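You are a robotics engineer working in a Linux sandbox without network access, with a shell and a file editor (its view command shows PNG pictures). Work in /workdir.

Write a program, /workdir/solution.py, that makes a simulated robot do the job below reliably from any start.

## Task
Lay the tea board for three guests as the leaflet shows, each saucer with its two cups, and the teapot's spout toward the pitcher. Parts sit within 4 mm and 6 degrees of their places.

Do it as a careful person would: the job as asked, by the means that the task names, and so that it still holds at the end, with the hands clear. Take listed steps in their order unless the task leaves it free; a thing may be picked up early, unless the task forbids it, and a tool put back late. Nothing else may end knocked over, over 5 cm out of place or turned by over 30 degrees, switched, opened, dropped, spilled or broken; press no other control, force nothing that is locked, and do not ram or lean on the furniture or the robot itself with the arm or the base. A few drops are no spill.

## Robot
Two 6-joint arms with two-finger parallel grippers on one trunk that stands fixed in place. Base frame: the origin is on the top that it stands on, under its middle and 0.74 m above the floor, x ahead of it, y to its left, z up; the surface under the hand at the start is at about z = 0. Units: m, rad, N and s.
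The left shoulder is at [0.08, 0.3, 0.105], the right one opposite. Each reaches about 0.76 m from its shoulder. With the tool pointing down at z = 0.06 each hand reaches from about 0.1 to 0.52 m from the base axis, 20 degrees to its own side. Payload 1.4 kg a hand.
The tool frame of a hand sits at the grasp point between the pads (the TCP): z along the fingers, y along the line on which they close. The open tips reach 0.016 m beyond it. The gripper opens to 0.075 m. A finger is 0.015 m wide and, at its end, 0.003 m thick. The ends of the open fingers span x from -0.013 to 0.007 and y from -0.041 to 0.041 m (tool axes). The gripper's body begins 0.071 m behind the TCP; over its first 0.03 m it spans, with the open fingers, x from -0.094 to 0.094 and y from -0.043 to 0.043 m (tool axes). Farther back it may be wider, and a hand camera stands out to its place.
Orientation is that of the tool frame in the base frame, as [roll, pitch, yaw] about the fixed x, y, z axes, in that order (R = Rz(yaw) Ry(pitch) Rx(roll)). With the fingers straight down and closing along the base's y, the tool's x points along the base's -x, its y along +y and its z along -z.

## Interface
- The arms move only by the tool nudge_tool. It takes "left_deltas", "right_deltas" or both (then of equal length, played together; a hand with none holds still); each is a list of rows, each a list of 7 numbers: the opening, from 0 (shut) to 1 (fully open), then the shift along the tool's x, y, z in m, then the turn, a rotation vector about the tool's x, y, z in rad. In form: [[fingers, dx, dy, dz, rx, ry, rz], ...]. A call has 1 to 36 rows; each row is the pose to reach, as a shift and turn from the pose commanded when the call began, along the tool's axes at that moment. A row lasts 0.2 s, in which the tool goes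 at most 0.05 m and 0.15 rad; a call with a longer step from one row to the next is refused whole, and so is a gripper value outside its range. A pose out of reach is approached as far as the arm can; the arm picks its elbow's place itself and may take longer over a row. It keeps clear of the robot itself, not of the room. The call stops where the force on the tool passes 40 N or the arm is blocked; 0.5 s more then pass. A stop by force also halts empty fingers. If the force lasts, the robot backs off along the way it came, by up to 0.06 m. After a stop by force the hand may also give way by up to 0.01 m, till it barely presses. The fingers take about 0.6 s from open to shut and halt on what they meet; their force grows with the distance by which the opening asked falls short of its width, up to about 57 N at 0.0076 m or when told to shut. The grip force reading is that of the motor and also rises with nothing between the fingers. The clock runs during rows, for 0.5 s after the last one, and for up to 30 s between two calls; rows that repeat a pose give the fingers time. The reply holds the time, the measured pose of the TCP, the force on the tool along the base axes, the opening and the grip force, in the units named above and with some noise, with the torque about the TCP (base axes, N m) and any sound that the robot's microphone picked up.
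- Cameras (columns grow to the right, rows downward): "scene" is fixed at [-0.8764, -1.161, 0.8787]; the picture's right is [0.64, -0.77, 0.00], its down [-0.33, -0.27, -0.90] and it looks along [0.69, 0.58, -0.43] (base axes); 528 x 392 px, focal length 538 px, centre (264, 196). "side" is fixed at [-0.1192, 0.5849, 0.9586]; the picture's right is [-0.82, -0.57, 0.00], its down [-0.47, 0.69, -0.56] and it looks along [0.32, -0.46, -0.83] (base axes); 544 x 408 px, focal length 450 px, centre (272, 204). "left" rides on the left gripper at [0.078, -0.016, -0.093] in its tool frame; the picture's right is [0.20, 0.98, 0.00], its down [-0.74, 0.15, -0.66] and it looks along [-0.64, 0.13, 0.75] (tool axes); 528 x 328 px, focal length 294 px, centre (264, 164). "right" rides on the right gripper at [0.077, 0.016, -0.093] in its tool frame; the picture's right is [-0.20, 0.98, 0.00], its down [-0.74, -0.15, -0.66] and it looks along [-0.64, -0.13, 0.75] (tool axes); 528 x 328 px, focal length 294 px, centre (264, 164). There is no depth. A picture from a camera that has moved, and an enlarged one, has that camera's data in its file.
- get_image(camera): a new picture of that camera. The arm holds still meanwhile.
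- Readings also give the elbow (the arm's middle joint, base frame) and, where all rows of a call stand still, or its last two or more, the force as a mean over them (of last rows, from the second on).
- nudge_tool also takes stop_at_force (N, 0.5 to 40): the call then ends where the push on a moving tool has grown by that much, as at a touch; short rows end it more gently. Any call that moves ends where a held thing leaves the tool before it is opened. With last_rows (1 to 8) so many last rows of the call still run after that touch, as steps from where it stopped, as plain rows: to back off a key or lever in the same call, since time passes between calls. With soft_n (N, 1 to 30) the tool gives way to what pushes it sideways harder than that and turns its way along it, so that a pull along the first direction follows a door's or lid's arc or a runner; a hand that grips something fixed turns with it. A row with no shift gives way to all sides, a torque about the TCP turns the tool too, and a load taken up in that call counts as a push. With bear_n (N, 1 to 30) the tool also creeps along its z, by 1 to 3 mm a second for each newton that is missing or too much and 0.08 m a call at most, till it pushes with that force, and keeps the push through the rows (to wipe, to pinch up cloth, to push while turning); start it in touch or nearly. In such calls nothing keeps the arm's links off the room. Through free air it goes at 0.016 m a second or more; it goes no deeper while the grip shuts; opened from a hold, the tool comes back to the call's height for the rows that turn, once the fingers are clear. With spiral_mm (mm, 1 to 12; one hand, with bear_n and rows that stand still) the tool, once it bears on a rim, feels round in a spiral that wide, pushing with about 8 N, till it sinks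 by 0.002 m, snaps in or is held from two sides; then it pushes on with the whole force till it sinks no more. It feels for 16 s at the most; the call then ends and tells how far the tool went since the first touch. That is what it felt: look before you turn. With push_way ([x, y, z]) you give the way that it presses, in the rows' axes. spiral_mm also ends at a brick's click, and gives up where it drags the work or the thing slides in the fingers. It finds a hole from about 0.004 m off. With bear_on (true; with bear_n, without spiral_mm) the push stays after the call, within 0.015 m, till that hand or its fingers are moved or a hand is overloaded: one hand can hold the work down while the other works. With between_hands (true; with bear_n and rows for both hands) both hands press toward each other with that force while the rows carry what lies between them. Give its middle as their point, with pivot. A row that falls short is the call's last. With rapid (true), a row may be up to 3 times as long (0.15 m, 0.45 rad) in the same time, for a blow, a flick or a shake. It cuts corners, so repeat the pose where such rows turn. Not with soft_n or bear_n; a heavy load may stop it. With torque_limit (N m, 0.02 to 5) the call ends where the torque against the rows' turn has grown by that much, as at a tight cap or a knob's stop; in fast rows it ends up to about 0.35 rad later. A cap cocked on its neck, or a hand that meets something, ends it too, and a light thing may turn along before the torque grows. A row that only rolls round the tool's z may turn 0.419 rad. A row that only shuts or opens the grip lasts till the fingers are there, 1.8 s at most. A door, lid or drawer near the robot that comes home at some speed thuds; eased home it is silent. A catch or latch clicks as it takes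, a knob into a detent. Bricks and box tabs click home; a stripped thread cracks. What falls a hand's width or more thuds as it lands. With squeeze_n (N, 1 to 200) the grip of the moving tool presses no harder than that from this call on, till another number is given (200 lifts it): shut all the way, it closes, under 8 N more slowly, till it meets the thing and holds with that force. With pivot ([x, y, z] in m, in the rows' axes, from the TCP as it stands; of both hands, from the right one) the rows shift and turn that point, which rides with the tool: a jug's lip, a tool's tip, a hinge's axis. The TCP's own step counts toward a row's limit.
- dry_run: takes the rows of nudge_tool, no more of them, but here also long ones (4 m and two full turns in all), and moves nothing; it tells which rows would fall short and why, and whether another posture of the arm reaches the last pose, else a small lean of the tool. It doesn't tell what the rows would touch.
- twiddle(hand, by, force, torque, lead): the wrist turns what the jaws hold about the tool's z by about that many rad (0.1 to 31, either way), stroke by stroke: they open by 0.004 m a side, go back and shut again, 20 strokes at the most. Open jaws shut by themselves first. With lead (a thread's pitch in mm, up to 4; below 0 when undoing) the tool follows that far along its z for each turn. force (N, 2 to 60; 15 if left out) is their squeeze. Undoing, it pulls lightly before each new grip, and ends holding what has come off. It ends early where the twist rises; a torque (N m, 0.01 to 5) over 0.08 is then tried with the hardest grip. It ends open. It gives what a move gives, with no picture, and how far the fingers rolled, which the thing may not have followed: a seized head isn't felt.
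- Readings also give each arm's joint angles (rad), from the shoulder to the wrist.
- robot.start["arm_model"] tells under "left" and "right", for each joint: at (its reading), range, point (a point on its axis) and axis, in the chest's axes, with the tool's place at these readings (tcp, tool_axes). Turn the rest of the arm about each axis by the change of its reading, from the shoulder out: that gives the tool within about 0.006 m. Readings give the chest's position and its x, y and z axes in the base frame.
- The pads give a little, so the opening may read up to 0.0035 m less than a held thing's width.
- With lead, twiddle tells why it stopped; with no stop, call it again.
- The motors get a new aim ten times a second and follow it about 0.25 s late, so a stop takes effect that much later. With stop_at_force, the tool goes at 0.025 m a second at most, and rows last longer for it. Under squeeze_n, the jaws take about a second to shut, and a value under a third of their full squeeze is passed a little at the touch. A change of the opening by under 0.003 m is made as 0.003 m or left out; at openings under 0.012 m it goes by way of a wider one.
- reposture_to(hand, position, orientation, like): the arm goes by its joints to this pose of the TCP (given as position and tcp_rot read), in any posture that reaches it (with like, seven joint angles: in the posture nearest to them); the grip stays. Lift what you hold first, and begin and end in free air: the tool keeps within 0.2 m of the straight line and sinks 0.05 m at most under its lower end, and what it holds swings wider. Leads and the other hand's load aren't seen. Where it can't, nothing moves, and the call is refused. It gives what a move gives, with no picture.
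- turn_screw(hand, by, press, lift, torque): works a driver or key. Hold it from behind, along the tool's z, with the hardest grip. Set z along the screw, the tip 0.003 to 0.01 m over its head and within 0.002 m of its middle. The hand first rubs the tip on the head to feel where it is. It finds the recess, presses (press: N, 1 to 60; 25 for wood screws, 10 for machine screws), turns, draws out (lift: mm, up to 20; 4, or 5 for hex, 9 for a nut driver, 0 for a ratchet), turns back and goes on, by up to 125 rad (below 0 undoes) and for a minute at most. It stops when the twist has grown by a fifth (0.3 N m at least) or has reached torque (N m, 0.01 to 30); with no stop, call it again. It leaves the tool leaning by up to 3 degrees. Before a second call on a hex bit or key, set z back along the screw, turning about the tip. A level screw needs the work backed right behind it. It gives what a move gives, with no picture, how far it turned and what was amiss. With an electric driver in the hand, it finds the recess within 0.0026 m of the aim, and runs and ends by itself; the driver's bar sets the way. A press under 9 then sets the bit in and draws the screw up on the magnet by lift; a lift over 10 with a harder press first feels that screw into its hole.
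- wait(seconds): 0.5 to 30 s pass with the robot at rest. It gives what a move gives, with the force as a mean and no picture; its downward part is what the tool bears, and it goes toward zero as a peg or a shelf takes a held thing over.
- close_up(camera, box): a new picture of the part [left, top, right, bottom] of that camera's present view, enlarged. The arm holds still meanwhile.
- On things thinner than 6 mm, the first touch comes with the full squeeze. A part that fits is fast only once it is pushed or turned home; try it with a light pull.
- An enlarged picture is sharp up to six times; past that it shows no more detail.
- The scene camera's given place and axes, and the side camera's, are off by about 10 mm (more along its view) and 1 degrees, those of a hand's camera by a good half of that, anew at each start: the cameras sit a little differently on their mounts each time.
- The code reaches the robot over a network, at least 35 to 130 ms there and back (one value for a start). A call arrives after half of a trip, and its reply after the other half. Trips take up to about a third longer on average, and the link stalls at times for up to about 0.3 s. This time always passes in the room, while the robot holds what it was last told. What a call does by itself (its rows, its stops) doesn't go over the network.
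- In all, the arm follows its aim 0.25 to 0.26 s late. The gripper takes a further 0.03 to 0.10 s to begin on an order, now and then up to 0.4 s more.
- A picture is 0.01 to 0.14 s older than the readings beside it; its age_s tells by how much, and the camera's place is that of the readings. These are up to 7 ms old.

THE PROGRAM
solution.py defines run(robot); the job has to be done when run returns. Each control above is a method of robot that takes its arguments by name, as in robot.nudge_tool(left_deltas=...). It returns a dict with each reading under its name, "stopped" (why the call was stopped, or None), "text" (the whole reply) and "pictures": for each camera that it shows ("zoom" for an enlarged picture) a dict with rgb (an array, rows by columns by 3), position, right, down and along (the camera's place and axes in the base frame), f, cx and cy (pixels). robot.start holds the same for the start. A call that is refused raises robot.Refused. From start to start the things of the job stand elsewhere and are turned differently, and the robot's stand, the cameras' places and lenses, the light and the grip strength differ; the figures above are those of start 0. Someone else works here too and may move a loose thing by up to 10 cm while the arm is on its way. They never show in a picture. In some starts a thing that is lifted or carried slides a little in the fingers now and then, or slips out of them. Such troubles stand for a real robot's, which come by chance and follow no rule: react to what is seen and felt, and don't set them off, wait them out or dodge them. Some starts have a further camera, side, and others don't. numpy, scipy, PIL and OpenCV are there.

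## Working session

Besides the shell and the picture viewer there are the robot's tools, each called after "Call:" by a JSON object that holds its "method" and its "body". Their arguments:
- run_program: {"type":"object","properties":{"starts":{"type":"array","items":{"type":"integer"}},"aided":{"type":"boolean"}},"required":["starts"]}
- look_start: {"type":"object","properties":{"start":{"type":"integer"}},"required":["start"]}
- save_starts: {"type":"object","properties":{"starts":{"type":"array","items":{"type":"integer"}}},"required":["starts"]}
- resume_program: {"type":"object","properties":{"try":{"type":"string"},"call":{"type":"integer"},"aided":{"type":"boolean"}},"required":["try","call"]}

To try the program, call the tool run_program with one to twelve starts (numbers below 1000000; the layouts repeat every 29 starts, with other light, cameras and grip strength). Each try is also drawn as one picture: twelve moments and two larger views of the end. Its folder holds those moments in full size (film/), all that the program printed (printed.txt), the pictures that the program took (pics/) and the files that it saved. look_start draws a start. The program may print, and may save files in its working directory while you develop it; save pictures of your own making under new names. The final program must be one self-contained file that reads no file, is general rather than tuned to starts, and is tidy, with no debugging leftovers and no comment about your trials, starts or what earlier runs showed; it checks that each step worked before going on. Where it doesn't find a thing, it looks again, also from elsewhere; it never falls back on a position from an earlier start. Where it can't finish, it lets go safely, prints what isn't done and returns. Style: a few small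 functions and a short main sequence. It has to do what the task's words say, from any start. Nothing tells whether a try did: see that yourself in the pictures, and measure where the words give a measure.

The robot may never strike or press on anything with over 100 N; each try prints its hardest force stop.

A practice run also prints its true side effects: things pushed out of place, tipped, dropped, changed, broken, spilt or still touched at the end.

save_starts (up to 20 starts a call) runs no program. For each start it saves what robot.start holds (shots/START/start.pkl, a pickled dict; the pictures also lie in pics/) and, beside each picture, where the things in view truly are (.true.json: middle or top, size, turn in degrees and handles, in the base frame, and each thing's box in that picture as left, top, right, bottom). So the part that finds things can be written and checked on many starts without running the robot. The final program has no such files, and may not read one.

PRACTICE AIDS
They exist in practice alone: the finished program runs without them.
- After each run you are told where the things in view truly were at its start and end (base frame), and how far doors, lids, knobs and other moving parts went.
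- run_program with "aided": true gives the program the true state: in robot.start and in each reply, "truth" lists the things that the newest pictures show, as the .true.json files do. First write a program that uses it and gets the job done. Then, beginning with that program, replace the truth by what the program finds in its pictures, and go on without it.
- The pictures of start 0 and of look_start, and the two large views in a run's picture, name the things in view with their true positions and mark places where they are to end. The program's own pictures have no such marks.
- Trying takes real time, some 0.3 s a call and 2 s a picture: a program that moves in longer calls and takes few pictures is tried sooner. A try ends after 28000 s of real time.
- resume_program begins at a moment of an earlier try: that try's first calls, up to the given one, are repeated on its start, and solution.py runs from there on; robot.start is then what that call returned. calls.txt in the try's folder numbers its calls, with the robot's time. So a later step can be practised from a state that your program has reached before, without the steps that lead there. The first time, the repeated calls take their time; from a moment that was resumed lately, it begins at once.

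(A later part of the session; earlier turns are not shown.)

```bash
cd /workdir/dev; ls; wc -l src/*; cat src/p8_plan.py
```

```text
a.png
a0.png
a1.png
a2.png
a3.png
b.png
base.py
base3.txt
body.pkl
bun2.pkl
bun2.py
bun3.py
bun4.py
bundle.pkl
bundle.py
c.png
cams.pkl
col0.pkl
col1.pkl
core.py
d1.py
d2.py
d3.py
d4.py
d5.py
d6.py
d7.py
data.py
dbg.py
dbg45.py
dd.py
drops_0:285.pkl
drops_285:570.pkl
dry.py
dry2.py
dry3.py
e1.py
e10.py
e2.py
e3.py
e4.py
e9.py
ed.py
ev.py
f1.pkl
f2.pkl
fg.py
fin.py
final_v1.py
fit.py
fv.py
geo.py
gs.py
hooks.py
init.pkl
kin.py
kin2.py
kin3.py
kinerr.pkl
lg.sh
lint.py
m1.py
mk.py
mkdrops.py
mont.py
o0.txt
o1.txt
o2.txt
opt0.pkl
opt1.pkl
ov.py
phys.py
poses
probe_body.py
probe_drop.py
probe_env.py
probe_scan.py
probe_self.py
probe_self2.py
probe_servo.py
probe_zoom.py
rb.py
rb2.py
rb3.py
rb4.py
rb5.py
rb6.py
rb7.py
replay.py
rg.sh
rp.py
s1.py
s10.py
s2.py
s3.py
s4.py
s5.py
s6.py
s7.py
s8.py
s9.py
scene0.png
scene18.png
scene27.png
scene9.png
selfb.pkl
shp.py
sol_keep.py
src
src_ctx10
src_ctx11
src_ctx12
src_ctx13
src_ctx14
src_ctx15a
src_ctx5
src_ctx6
src_ctx7
src_ctx8
src_ctx9
t1.py
t10.py
t11.py
t12.py
t13.py
t14.py
t15.py
t16.py
t17.py
t18.py
t19.py
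t2.py
t20.py
t21.py
t22.py
t23.py
t24.py
t25.py
t26.py
t27.py
t28.py
t29.py
t3.py
t30.py
t31.py
t32.py
t33.py
t34.py
t35.py
t36.py
t37.py
t38.py
t4.py
t5.py
t6.py
t7.py
t8.py
t9.py
tab.py
top.py
tr.py
u1.py
u2.py
u3.py
v1.py
v2.py
z1.py
z2.py
z3.py
zv.py
   103 src/p1_math.py
   213 src/p2_shapes.py
    89 src/p2b_models.py
    42 src/p3_kin.py
   185 src/p4_vision.py
   131 src/p5_filter.py
   663 src/p6_world.py
   168 src/p7_arm.py
   353 src/p8_plan.py
   346 src/p9_job.py
  2293 total
# ---------------------------------------------------------------- planning

SCAN = ([[(turn + 22) * DEG, 0, 0, 1.4, -0.7, -1.57] for turn in (85, 46, 7, -32, -70)]
        + [[(turn - 22) * DEG, 0, 0, 1.4, 0.7, 1.57] for turn in (-45, -9, 27, 63, 99)])
PARK = SCAN[-1]
PRESS = 3.5 * MM


class Relief:
    """The obstacles' heights over the table, widened by each of several margins."""
    CELL, CORNER, SIZE = 2.5 * MM, np.array([-0.4, -1.1]), np.array([560, 880])
    MARGINS = np.array([0.3, 1, 2, 3, 4, 6, 8])

    def __init__(self, solids):
        layers = []
        for cloud in (moved(pose, cloud) for shape, pose in solids for cloud in shape.clouds):
            cells = np.round((cloud[:, :2] - self.CORNER) / self.CELL * 16).astype(np.int32)
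            levels = np.linspace(cloud[:, 2].min(), cloud[:, 2].max(), int(np.ptp(cloud[:, 2]) / (3 * MM)) + 2)
            layers += [(top, cv2.convexHull(cells[cloud[:, 2] >= level])) for level, top in zip(levels, levels[1:])]
        self.heights = np.zeros(self.SIZE[::-1], np.float32)
        for top, outline in sorted(layers, key=lambda layer: layer[0]):
            cv2.fillConvexPoly(self.heights, outline, top, shift=4)
        discs = (np.hypot(*np.mgrid[-8:9, -8:9]) <= r + 0.3 for r in self.MARGINS)
        self.widened = np.dstack([cv2.dilate(self.heights, disc.astype(np.uint8)) for disc in discs])

    def cells(self, points):
        cells = np.clip(((points[..., :2] - self.CORNER) / self.CELL + 0.5).astype(int), 0, self.SIZE - 1)
        return cells[..., 1], cells[..., 0]

    def room(self, clouds, below, arm=None):
        """How far each cloud of points is to the side of whatever comes within `below` of its height."""
        clear = (clouds[..., 2:] - below > self.widened[self.cells(clouds)]).all(-2)
        if arm:
            parked = shift(0.06, -0.3 * arm.sign) @ spin(Z_AXIS, -arm.sign * PARK[0])
            gaps = PARKED_ARM.distance(moved(inv(parked), clouds[..., ::7, :]))
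            clear &= gaps.min(-1)[..., None] > self.MARGINS * self.CELL
        return (clear * self.MARGINS).max(-1) * self.CELL


def ways_out(arm, posture):
    """Postures above a posture, and above and nearer to the arm's foot."""
    hand = arm.links(posture)[6]
    inward = arm.base[:2, 3] - hand[:2, 3]
    inward -= unit(inward) * min(np.linalg.norm(inward), 0.3)
    up = np.maximum(np.arange(0.1, 0.33, 0.04) - hand[2, 3], 0.02)
    hands = [shift(*share * inward, up) @ hand for share in (0, 0.25, 1)] + [standoff(hand)[None]]
    folded = [[posture[0], -0.2, -0.2, 1.4, 0, posture[5]]]
    return np.clip(np.vstack([arm.joints(np.vstack(hands)), folded]), LIMITS[0] + 0.03, LIMITS[1] - 0.03)


def plan_route(world, arm, goal):
    """Postures that lead the arm and its load over everything to the goal posture."""
    relief, body = Relief(world.solids(but=arm.load)), arm.body(max(arm.gap, arm.opening * FULL_GAP))
    if arm.load:
        body = np.vstack([body, moved(arm.load.local, arm.load.shape.skin)])
    postures = np.vstack([arm.q, goal, ways_out(arm, arm.q), ways_out(arm, goal)])
    hands = arm.links(postures)[:, 6, :3, 3]
    costs = 0.15 + np.abs(postures - postures[:, None]).max(-1) + 2 * np.linalg.norm(hands - hands[:, None], axis=-1)

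    def tolls(i, j):
        """What a leg costs for each margin from things and table that it doesn't keep; less is asked near the ends."""
        q = np.linspace(postures[i], postures[j], int(np.abs(postures[i] - postures[j]).max() / 0.04) + 4)
        cloud, away = arm.cloud(q, body), arm.links(q)[:, 6, :3, 3] - hands[:2, None]
        for margin, toll in ((0.02, 2), (0.012, 4), (0.006, 8), (0.0025, 30)):
            margins = np.minimum(0.3 * np.linalg.norm(away, axis=-1).min(0), margin)
            floor = np.minimum(2 * np.linalg.norm(away[..., :2], axis=-1).min(0), 0.005 + 4 * margin) - 3 * MM
            room = np.minimum(relief.room(cloud, margins[:, None, None], arm), arm.headroom(q))
            tight = (room < margins - 2 * MM) | (cloud[..., 2].min(1) < floor)
            if not tight.any():
                return
            yield toll * (1 + tight.sum() / 10)

    checked = set()
    while True:
        route, onward = [0], dijkstra(costs, indices=1, return_predecessors=True)[1]
        while route[-1] != 1:
            route.append(onward[route[-1]])
        leg = next((leg for leg in zip(route, route[1:]) if leg not in checked), None)
        if leg is None:
            note("route", arm, route, tolls)
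            return postures[route[1:]]
        checked |= {leg, leg[::-1]}
        costs[leg] = costs[leg[::-1]] = costs[leg] + sum(tolls(*leg))


def lookouts(world, arms, point):
    """Postures that have a point in a camera's picture, best in its middle, from different sides: (arm, posture)."""
    relief, options = Relief(world.solids()), []
    turns, tilts = np.arange(0, 360, 20)[:, None] * DEG, np.arange(-20, 51, 10) * DEG
    aims = shift(*point) @ spin(Z_AXIS, turns) @ spin(Y_AXIS, np.pi - tilts)
    for arm, (right, down) in product(arms, ((0, 0), (-0.14, -0.06), (0.14, -0.06), (0, -0.1))):
        postures = arm.joints(aims @ shift(*-(arm.camera.local @ shift(right, down, 0.3))[:3, 3]))
        easy = (leeway(postures) > 0.05) & (arm.headroom(postures) > 0.012) & (arm.sign * postures[..., 0] > -1.2)
        for i, j in np.argwhere(easy):
            drawback = tilts[j] + 0.02 / leeway(postures[i, j]) + 10 * np.hypot(right, down)
            options.append((drawback, turns[i, 0], arm, postures[i, j]))
    chosen = []
    for _, turn, arm, posture in sorted(options, key=lambda option: option[0]):
        if all(np.cos(turn - other) < 0.7 for other in chosen):
            if relief.room(arm.cloud(posture, arm.body(FULL_GAP)), 0.03, arm) > 0.019:
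                chosen.append(turn)
                yield arm, posture


def effort(arm, hands, gap, lift, relief, most=2000, below=0.5 * MM):
    """How awkward each of the hand's poses is, with its ways in and out; infinite where it can't be had.

    The poses are tried for room, the easiest first, until `most` have some."""
    ways = np.stack([hands, standoff(hands, 0.4), standoff(hands), shift(z=lift) @ hands]).reshape(4, -1, 4, 4)
    near = np.flatnonzero(leeway(arm.joints(ways[0])) > 0.005)
    postures = arm.joints(ways[:, near])
    headroom = arm.headroom(postures).min(0)
    slack = leeway(postures).min(0) * (headroom > 0)
    tilt, across = np.arccos(-ways[0, near, 2, 2].clip(-1, 1)), np.maximum(-arm.sign * postures[0, :, 0] - 0.8, 0)
    strain = 0.02 / np.maximum(slack, 1e-9) + 0.4 * tilt ** 2 + across + 200 * np.maximum(0.012 - headroom, 0)
    for tried in arm.tried:
        strain += 0.8 * np.exp(-np.sum(((ways[0, near] - tried) / [0.6, 0.6, 0.6, 0.04]) ** 2, (1, 2)))
    cost, body = np.full(ways.shape[1], np.inf), arm.body(gap)
    for k in np.argsort(strain)[:np.sum(slack > 0.005)]:
        if room := relief.room(arm.cloud(postures[:3, k], body), below, arm).min():
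            cost[near[k]], most = strain[k] + 2.5 * MM / room, most - 1
        if not most:
            break
    return cost.reshape(hands.shape[:-2])


@dataclass
class Move:
    """An arm takes a thing at `pick` and sets it down, held at `grip`, on its seat or else at `spot`."""
    cost: float
    arm: Arm
    pick: np.ndarray
    level: np.ndarray
    grip: np.ndarray
    spot: np.ndarray = None
    kind: Kind = None
    twist: int = 0


def best_move(arm, picks, first, grips, last, spot=None):
    """The easiest move, from the efforts of the grips at both of its ends."""
    costs = first.min(0) + last.min(0)
    k = costs.argmin()
    i, j = first[:, k].argmin(), last[:, k].argmin()
    return Move(costs[k], arm, picks[i, k], grips[i % len(grips), k], grips[j, k], spot)


def room_at(thing, poses, relief):
    """How far the thing would be from everything else at each of these poses."""
    return relief.room(moved(poses, thinned(thing.shape.skin, 12 * MM)) * [1, 1, 0], -0.1 * MM)


def free_spots(world, thing, relief, attitude):
    """Poses, in random order, in which the thing can be set down on bare table, well away from its edges."""
    x, y, yaw = np.random.default_rng(0).uniform([0.12, -0.4, 0], [0.52, 0.4, 2 * np.pi], (3000, 3)).T
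    spots, due = flat(x, y, 0, yaw) @ attitude, world.due()
    apart = (due is thing) | (np.hypot(x - due.middle[0], y - due.middle[1]) > 0.17)
    inland = np.abs(y - world.things["board"].pose[1, 3]) < 0.55
    return spots[apart & inland & (room_at(thing, spots, relief) > 0.014)]


def nearest_spot(world, arm):
    """A spot on the table where an arm can easily set down what it holds."""
    thing, relief = arm.load, Relief(world.solids(but=arm.load))
    rest = min(map(thing.resting, thing.kind.flats), key=lambda rest: (rest @ inv(thing.local))[2, 2])
    gap = thing.kind.free_gap
    lowest = moved(rest @ inv(thing.local), arm.body(gap))[:, 2].min()
    spots = shift(z=max(-lowest, 0)) @ free_spots(world, thing, relief, rest)
    costs = effort(arm, shift(z=4 * MM) @ spots @ inv(thing.local), gap, 0.02, relief, most=200)
    if not np.isfinite(costs).any():
        raise Failed(f"there is no room for the {thing.name}")
    return spots[np.argmin(costs + 2 * np.linalg.norm(spots[:, :3, 3] - thing.middle, axis=1))]


def surroundings(world, thing):
    """What the open hand keeps clear of as it takes a thing: the thing too, unless it may overhang the fingers."""
    overhangs = thing.toppled or thing.kind.stick and thing.parent
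    itself = [] if overhangs else [(thing.shape, shift(z=2 * MM) @ thing.pose)]
    return Relief(world.solids(but=thing) + itself)


def snugness(arm, thing, rest, grips):
    """How much more awkward than the best each grip is, by the room that the resting thing leaves the open hand."""
    body = arm.body(thing.kind.open_gap)
    room = Relief([(thing.shape, shift(z=2 * MM) @ rest)]).room(moved(rest @ grips, body), 0.5 * MM)
    costs = 2.5 * MM / np.maximum(room, 1 * MM)
    return np.where(room > 1 * MM, costs - costs.min(), np.inf)


def plan_move(world, arms, thing, aside=False):
    """The next move for a thing. A rolled stick may go into its hole turned, to be taken again from another side."""
    if thing.toppled:
        return plan_righting(world, arms, thing)
    faces = thing.kind.flats if thing.parent else [thing.face]
    ways = product(faces, (0, 1, -1, 2)) if thing.rolled else [(np.eye(4), 0)]
    moves = (replace(plan_transfer(world, arms, thing, aside, face, twist), twist=twist) for face, twist in ways)
    return min(moves, key=lambda move: move.cost + 4 * abs(move.twist))


def plan_transfer(world, arms, thing, aside, face, twist):
    """The move that takes the thing to its seat or, failing that, to a spot from where one does."""
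    kind, relief, around = thing.kind, Relief(world.solids(but=thing)), surroundings(world, thing)
    picks, drawbacks = kind.grips((0, -0.5, 0.5, -1, 1) if kind.lean else (0,))
    picks, grips, rest = face @ picks, face @ kind.grips()[0], thing.resting(face)
    goal = shift(z=kind.drop * MM) @ thing.support.pose @ thing.place @ spin(Z_AXIS, twist * QUARTER)
    here = {arm: effort(arm, thing.pose @ picks, kind.open_gap, thing.way_up, around) + drawbacks for arm in arms}
    there = {arm: effort(arm, goal @ grips, kind.free_gap, 0.055, relief) for arm in arms}
    best = min((best_move(arm, picks, here[arm], grips, there[arm]) for arm in arms), key=lambda move: move.cost)
    best.cost = np.inf if aside else best.cost

    def leg(spot, ends):
        """The easiest move between a spot and the place where the grips have the efforts `ends`."""
        moves = []
        for arm in arms:
            some = np.argsort(ends[arm].min(0))[:min(12, np.isfinite(ends[arm].min(0)).sum())]
            costs = effort(arm, spot @ grips[:, some], kind.free_gap, 0.02, relief, most=4)
            if np.isfinite(costs).any():
                moves.append(best_move(arm, picks[:, some], ends[arm][:, some], grips[:, some], costs, spot))
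        return min(moves, key=lambda move: move.cost, default=None)

    later = {arm: there[arm] + snugness(arm, thing, rest, grips[0]) for arm in arms}
    least = sum(min(costs.min() for costs in ends.values()) for ends in (here, later)) + 1.6
    for spot in free_spots(world, thing, relief, rest)[:400] if best.cost > least else []:
        second = leg(spot, later)
        first = second and second.cost + 1 < best.cost and leg(spot, here)
        if first and first.cost + second.cost + 0.6 < best.cost:
            best, first.cost = first, first.cost + second.cost + 0.6
        if best.cost < least + 0.3:
            break
    note("plan", thing, here, there, best, twist)
    return best


def attitudes(thing):
    """Poses in which a toppled thing is let go, with drawbacks: upright, turned so that it tips on, or as it lies."""
    kind, angle, axis = thing.kind, np.arccos(thing.up[2].clip(-1, 1)), unit(np.cross(thing.up + 1e-9, [0, 0, 1]))
    axes = (spin(Z_AXIS, np.arange(0, 360, 30) * DEG) @ thing.pose)[:, :3, 0] if angle > 160 * DEG else [axis]
    tall = thing.shape.high[2] > 0.55 * kind.width * MM and not kind.stick
    if tall:
        partly = [(75 * DEG, other, 0, 2) for other in axes if angle > 100 * DEG]
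    else:
        partly = [(0.6 * angle, other, 0.01 + 0.005 * angle, 2) for other in axes if not kind.stick]
    for turn, axis, height, drawback in [(angle, axis, 0, 0), *partly, (0, axis, 0, 4 if tall else 7)]:
        attitude = pose_of(np.r_[0, 0, 0, turn * axis]) @ shift(*-thing.middle) @ thing.pose
        attitude[2, 3] += height - moved(attitude, np.vstack(thing.shape.lumps))[:, 2].min()
        yield attitude, drawback + 50 * moved(attitude, thing.shape.middle[None])[0, 2]


def plan_righting(world, arms, thing):
    """The move that stands a toppled thing up, or gets it to where it can be stood up."""
    relief, moves = Relief(world.solids(but=thing)), [Move(np.inf, *[None] * 4)]
    gap = thing.kind.free_gap if thing.kind.stick else FULL_GAP
    clasps, body = list(thing.kind.clasps(thing.shape)), thinned(arms[0].body(gap), 10 * MM)
    *turned, (unturned, _) = options = list(attitudes(thing))

    def over_table(attitude, grips):
        return grips[moved(attitude @ grips, body)[..., 2].min(-1) > 0]

    def ease_of_turning(spot):
        return min(effort(arm, spot @ turning, gap, 0.02, relief, most=2).min(initial=np.inf) for arm in arms)

    turning = np.vstack([over_table(attitude, over_table(unturned, grips))
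                         for attitude, _ in turned for _, grips in clasps])
    for attitude, drawback in options:
        spots = free_spots(world, thing, relief, attitude)[:80]
        later = drawback + np.array([ease_of_turning(spot) if attitude is unturned else 0.0 for spot in spots])
        good = later < later.min(initial=np.inf) + 0.4
        spots, later = spots[good], later[good]
        for arm, (kind, grips) in product(arms, clasps):
            grips = over_table(attitude, grips)
            picks = effort(arm, thing.pose @ grips, kind.open_gap, thing.way_up, relief)
            picks += 3 * np.abs((thing.pose @ grips)[:, 2, 1])
            for k in np.argsort(picks)[:min(20, np.isfinite(picks).sum() * len(spots))]:
                costs = picks[k] + later + effort(arm, spots @ grips[k], kind.free_gap, 0.02, relief, most=3)
                moves.append(Move(costs.min(), arm, *[grips[k]] * 3, spots[costs.argmin()], kind))
    best = min(moves, key=lambda move: move.cost)
    note("righting", thing, best)
    return best


def fingertips(points):
    """The poses of a shut hand whose tips are just over one of these points."""
    turn, lean, tilt = np.mgrid[0:360:15, -30:31:15, -30:61:10].reshape(3, -1, 1) * DEG
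    x, y, z = np.transpose(points)
    height = z + 1 * MM + 5.5 * MM * np.abs(np.sin(tilt)) + 2.6 * MM * np.abs(np.sin(lean))
    return (flat(x, y, height, turn) @ spin(X_AXIS, lean) @ spin(Y_AXIS, np.pi - tilt) @ inv(TIP)).reshape(-1, 4, 4)


def plan_drag(world, arms, thing, move):
    """How fingertips, pressed onto a thing, drag it to where it is far easier to take: (arm, press, way), or None."""
    kind, relief, best = thing.kind, Relief(world.solids(but=thing)), (np.inf, None)
    if thing.parent or thing.fallen or not kind.hollows:
        return None
    if move.cost < np.inf:
        best = effort(move.arm, thing.pose @ move.pick, kind.open_gap, 0.02, relief) - 1, None
    presses, grips = inv(kind.rest) @ fingertips([(x * MM, 0, z * MM) for x, z in kind.hollows]), kind.grips()[0]
    presses = presses[thing.shape.distance(moved(presses, thinned(arms[0].body(0), 4 * MM))).min(-1) > 0]
    at_start = {arm: effort(arm, thing.pose @ presses, 0, 0.02, relief) for arm in arms}
    for turn, far in product(np.arange(0, 360, 20) * DEG, (0.03, 0.06, 0.09)):
        way = shift(*np.outer([np.cos(turn), np.sin(turn)], np.linspace(0, far, 5))) @ thing.pose
        room = room_at(thing, way, relief)
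        if room.min() < min(room[0], 0.005) or room[-1] < 0.007 or way[-1, 0, 3] < 0.12:
            continue
        taking = min(effort(arm, way[-1] @ grips, kind.open_gap, 0.02, relief, most=20).min() for arm in arms)
        for arm in arms:
            some = np.argsort(at_start[arm])[:20]
            costs = np.max([at_start[arm][some], *effort(arm, way[[2, 4], None] @ presses[some], 0, 0.02, relief)], 0)
            option = costs.min() + taking + 3 * far, (arm, presses[some[costs.argmin()]], way[-1] @ inv(way[0]))
            best = min(best, option, key=lambda option: option[0])
    note("drag", thing, best)
    return best[1]


def openings(world, thing, relief):
    """How a thing can slide toward open table: (gain, direction, distance). Loose things in its way give."""
    skin, crowding = moved(thing.pose, thing.shape.skin), cv2.GaussianBlur(relief.heights.clip(0, 0.08), (0, 0), 16)
    havens = np.mgrid[0.15:0.44:0.02, -0.36:0.37:0.02].reshape(2, -1).T + [0, world.things["board"].pose[1, 3]]
    havens, far = havens[crowding[relief.cells(havens)] < 4 * MM], np.arange(0, 0.125, 0.01)
    tolls = [np.inf] * len(world.fixtures)
    tolls += [0.25 if other.support and not other.parent else np.inf for other in world.known(but=thing)]
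    for direction in spin(Z_AXIS, np.arange(0, 360, 20) * DEG)[:, :3, 0]:
        points = skin + far[:, None, None] * direction
        gaps = np.transpose([shape.distance(moved(inv(pose), points + [0, 0, 2 * MM])).min(1)
                             for shape, pose in world.solids(but=thing)])
        met = np.maximum.accumulate(gaps < gaps[0].clip(max=6 * MM) - 2 * MM)
        remote = np.linalg.norm(points.mean(1)[:, None, :2] - havens, axis=-1).min(1)
        costs = 70 * crowding[relief.cells(points)].mean(1) + 15 * remote + 3 * far + np.where(met, tolls, 0).sum(1)
        yield costs[0] - costs.min(), direction, far[costs.argmin()]


def plan_shove(world, arms, thing):
    """How shut fingers push a loose thing to where it is less hemmed in: (arm, their pose on it, way), or None."""
    if thing.parent or not thing.fallen and world.neighbour(thing) is not thing:
        return None
    relief, around, best = Relief(world.solids(but=thing)), Relief(world.solids()), (np.inf, None)
    foot = thing.middle * [1, 1, 0]
    skin = moved(thing.pose, np.vstack(thing.shape.clouds)) - foot
    for gain, direction, far in sorted(openings(world, thing, relief), key=lambda option: -option[0]):
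        if gain < 0.1 or 1 - 2 * gain > best[0]:
            break
        section = skin[np.abs(np.cross(skin, direction)[:, 2]) < 5 * MM]
        low, high = section[:, 2].min(), section[:, 2].max()
        for z, behind, arm in product(np.linspace(low + 3 * MM, high - 6 * MM, 3), (0.012, 0.022), arms):
            back = (section[section[:, 2] > z] @ direction).min(initial=0) - behind
            hands, way = fingertips([foot + back * direction + [0, 0, z]]), direction * (far + behind)
            costs = effort(arm, hands, 0, 0.02, around, most=10)
            for k in np.flatnonzero(np.isfinite(costs)):
                onward = effort(arm, shift(*np.outer(way, [0.25, 0.5, 0.75, 1])) @ hands[k], 0, 0.02, relief)
                shove = arm, inv(thing.pose) @ shift(z=PRESS) @ hands[k], shift(*way)
                best = min(best, (max(costs[k], *onward) + 40 * (z - low) - 2 * gain, shove), key=lambda o: o[0])
    note("shove", thing, best)
    return best[1]
```

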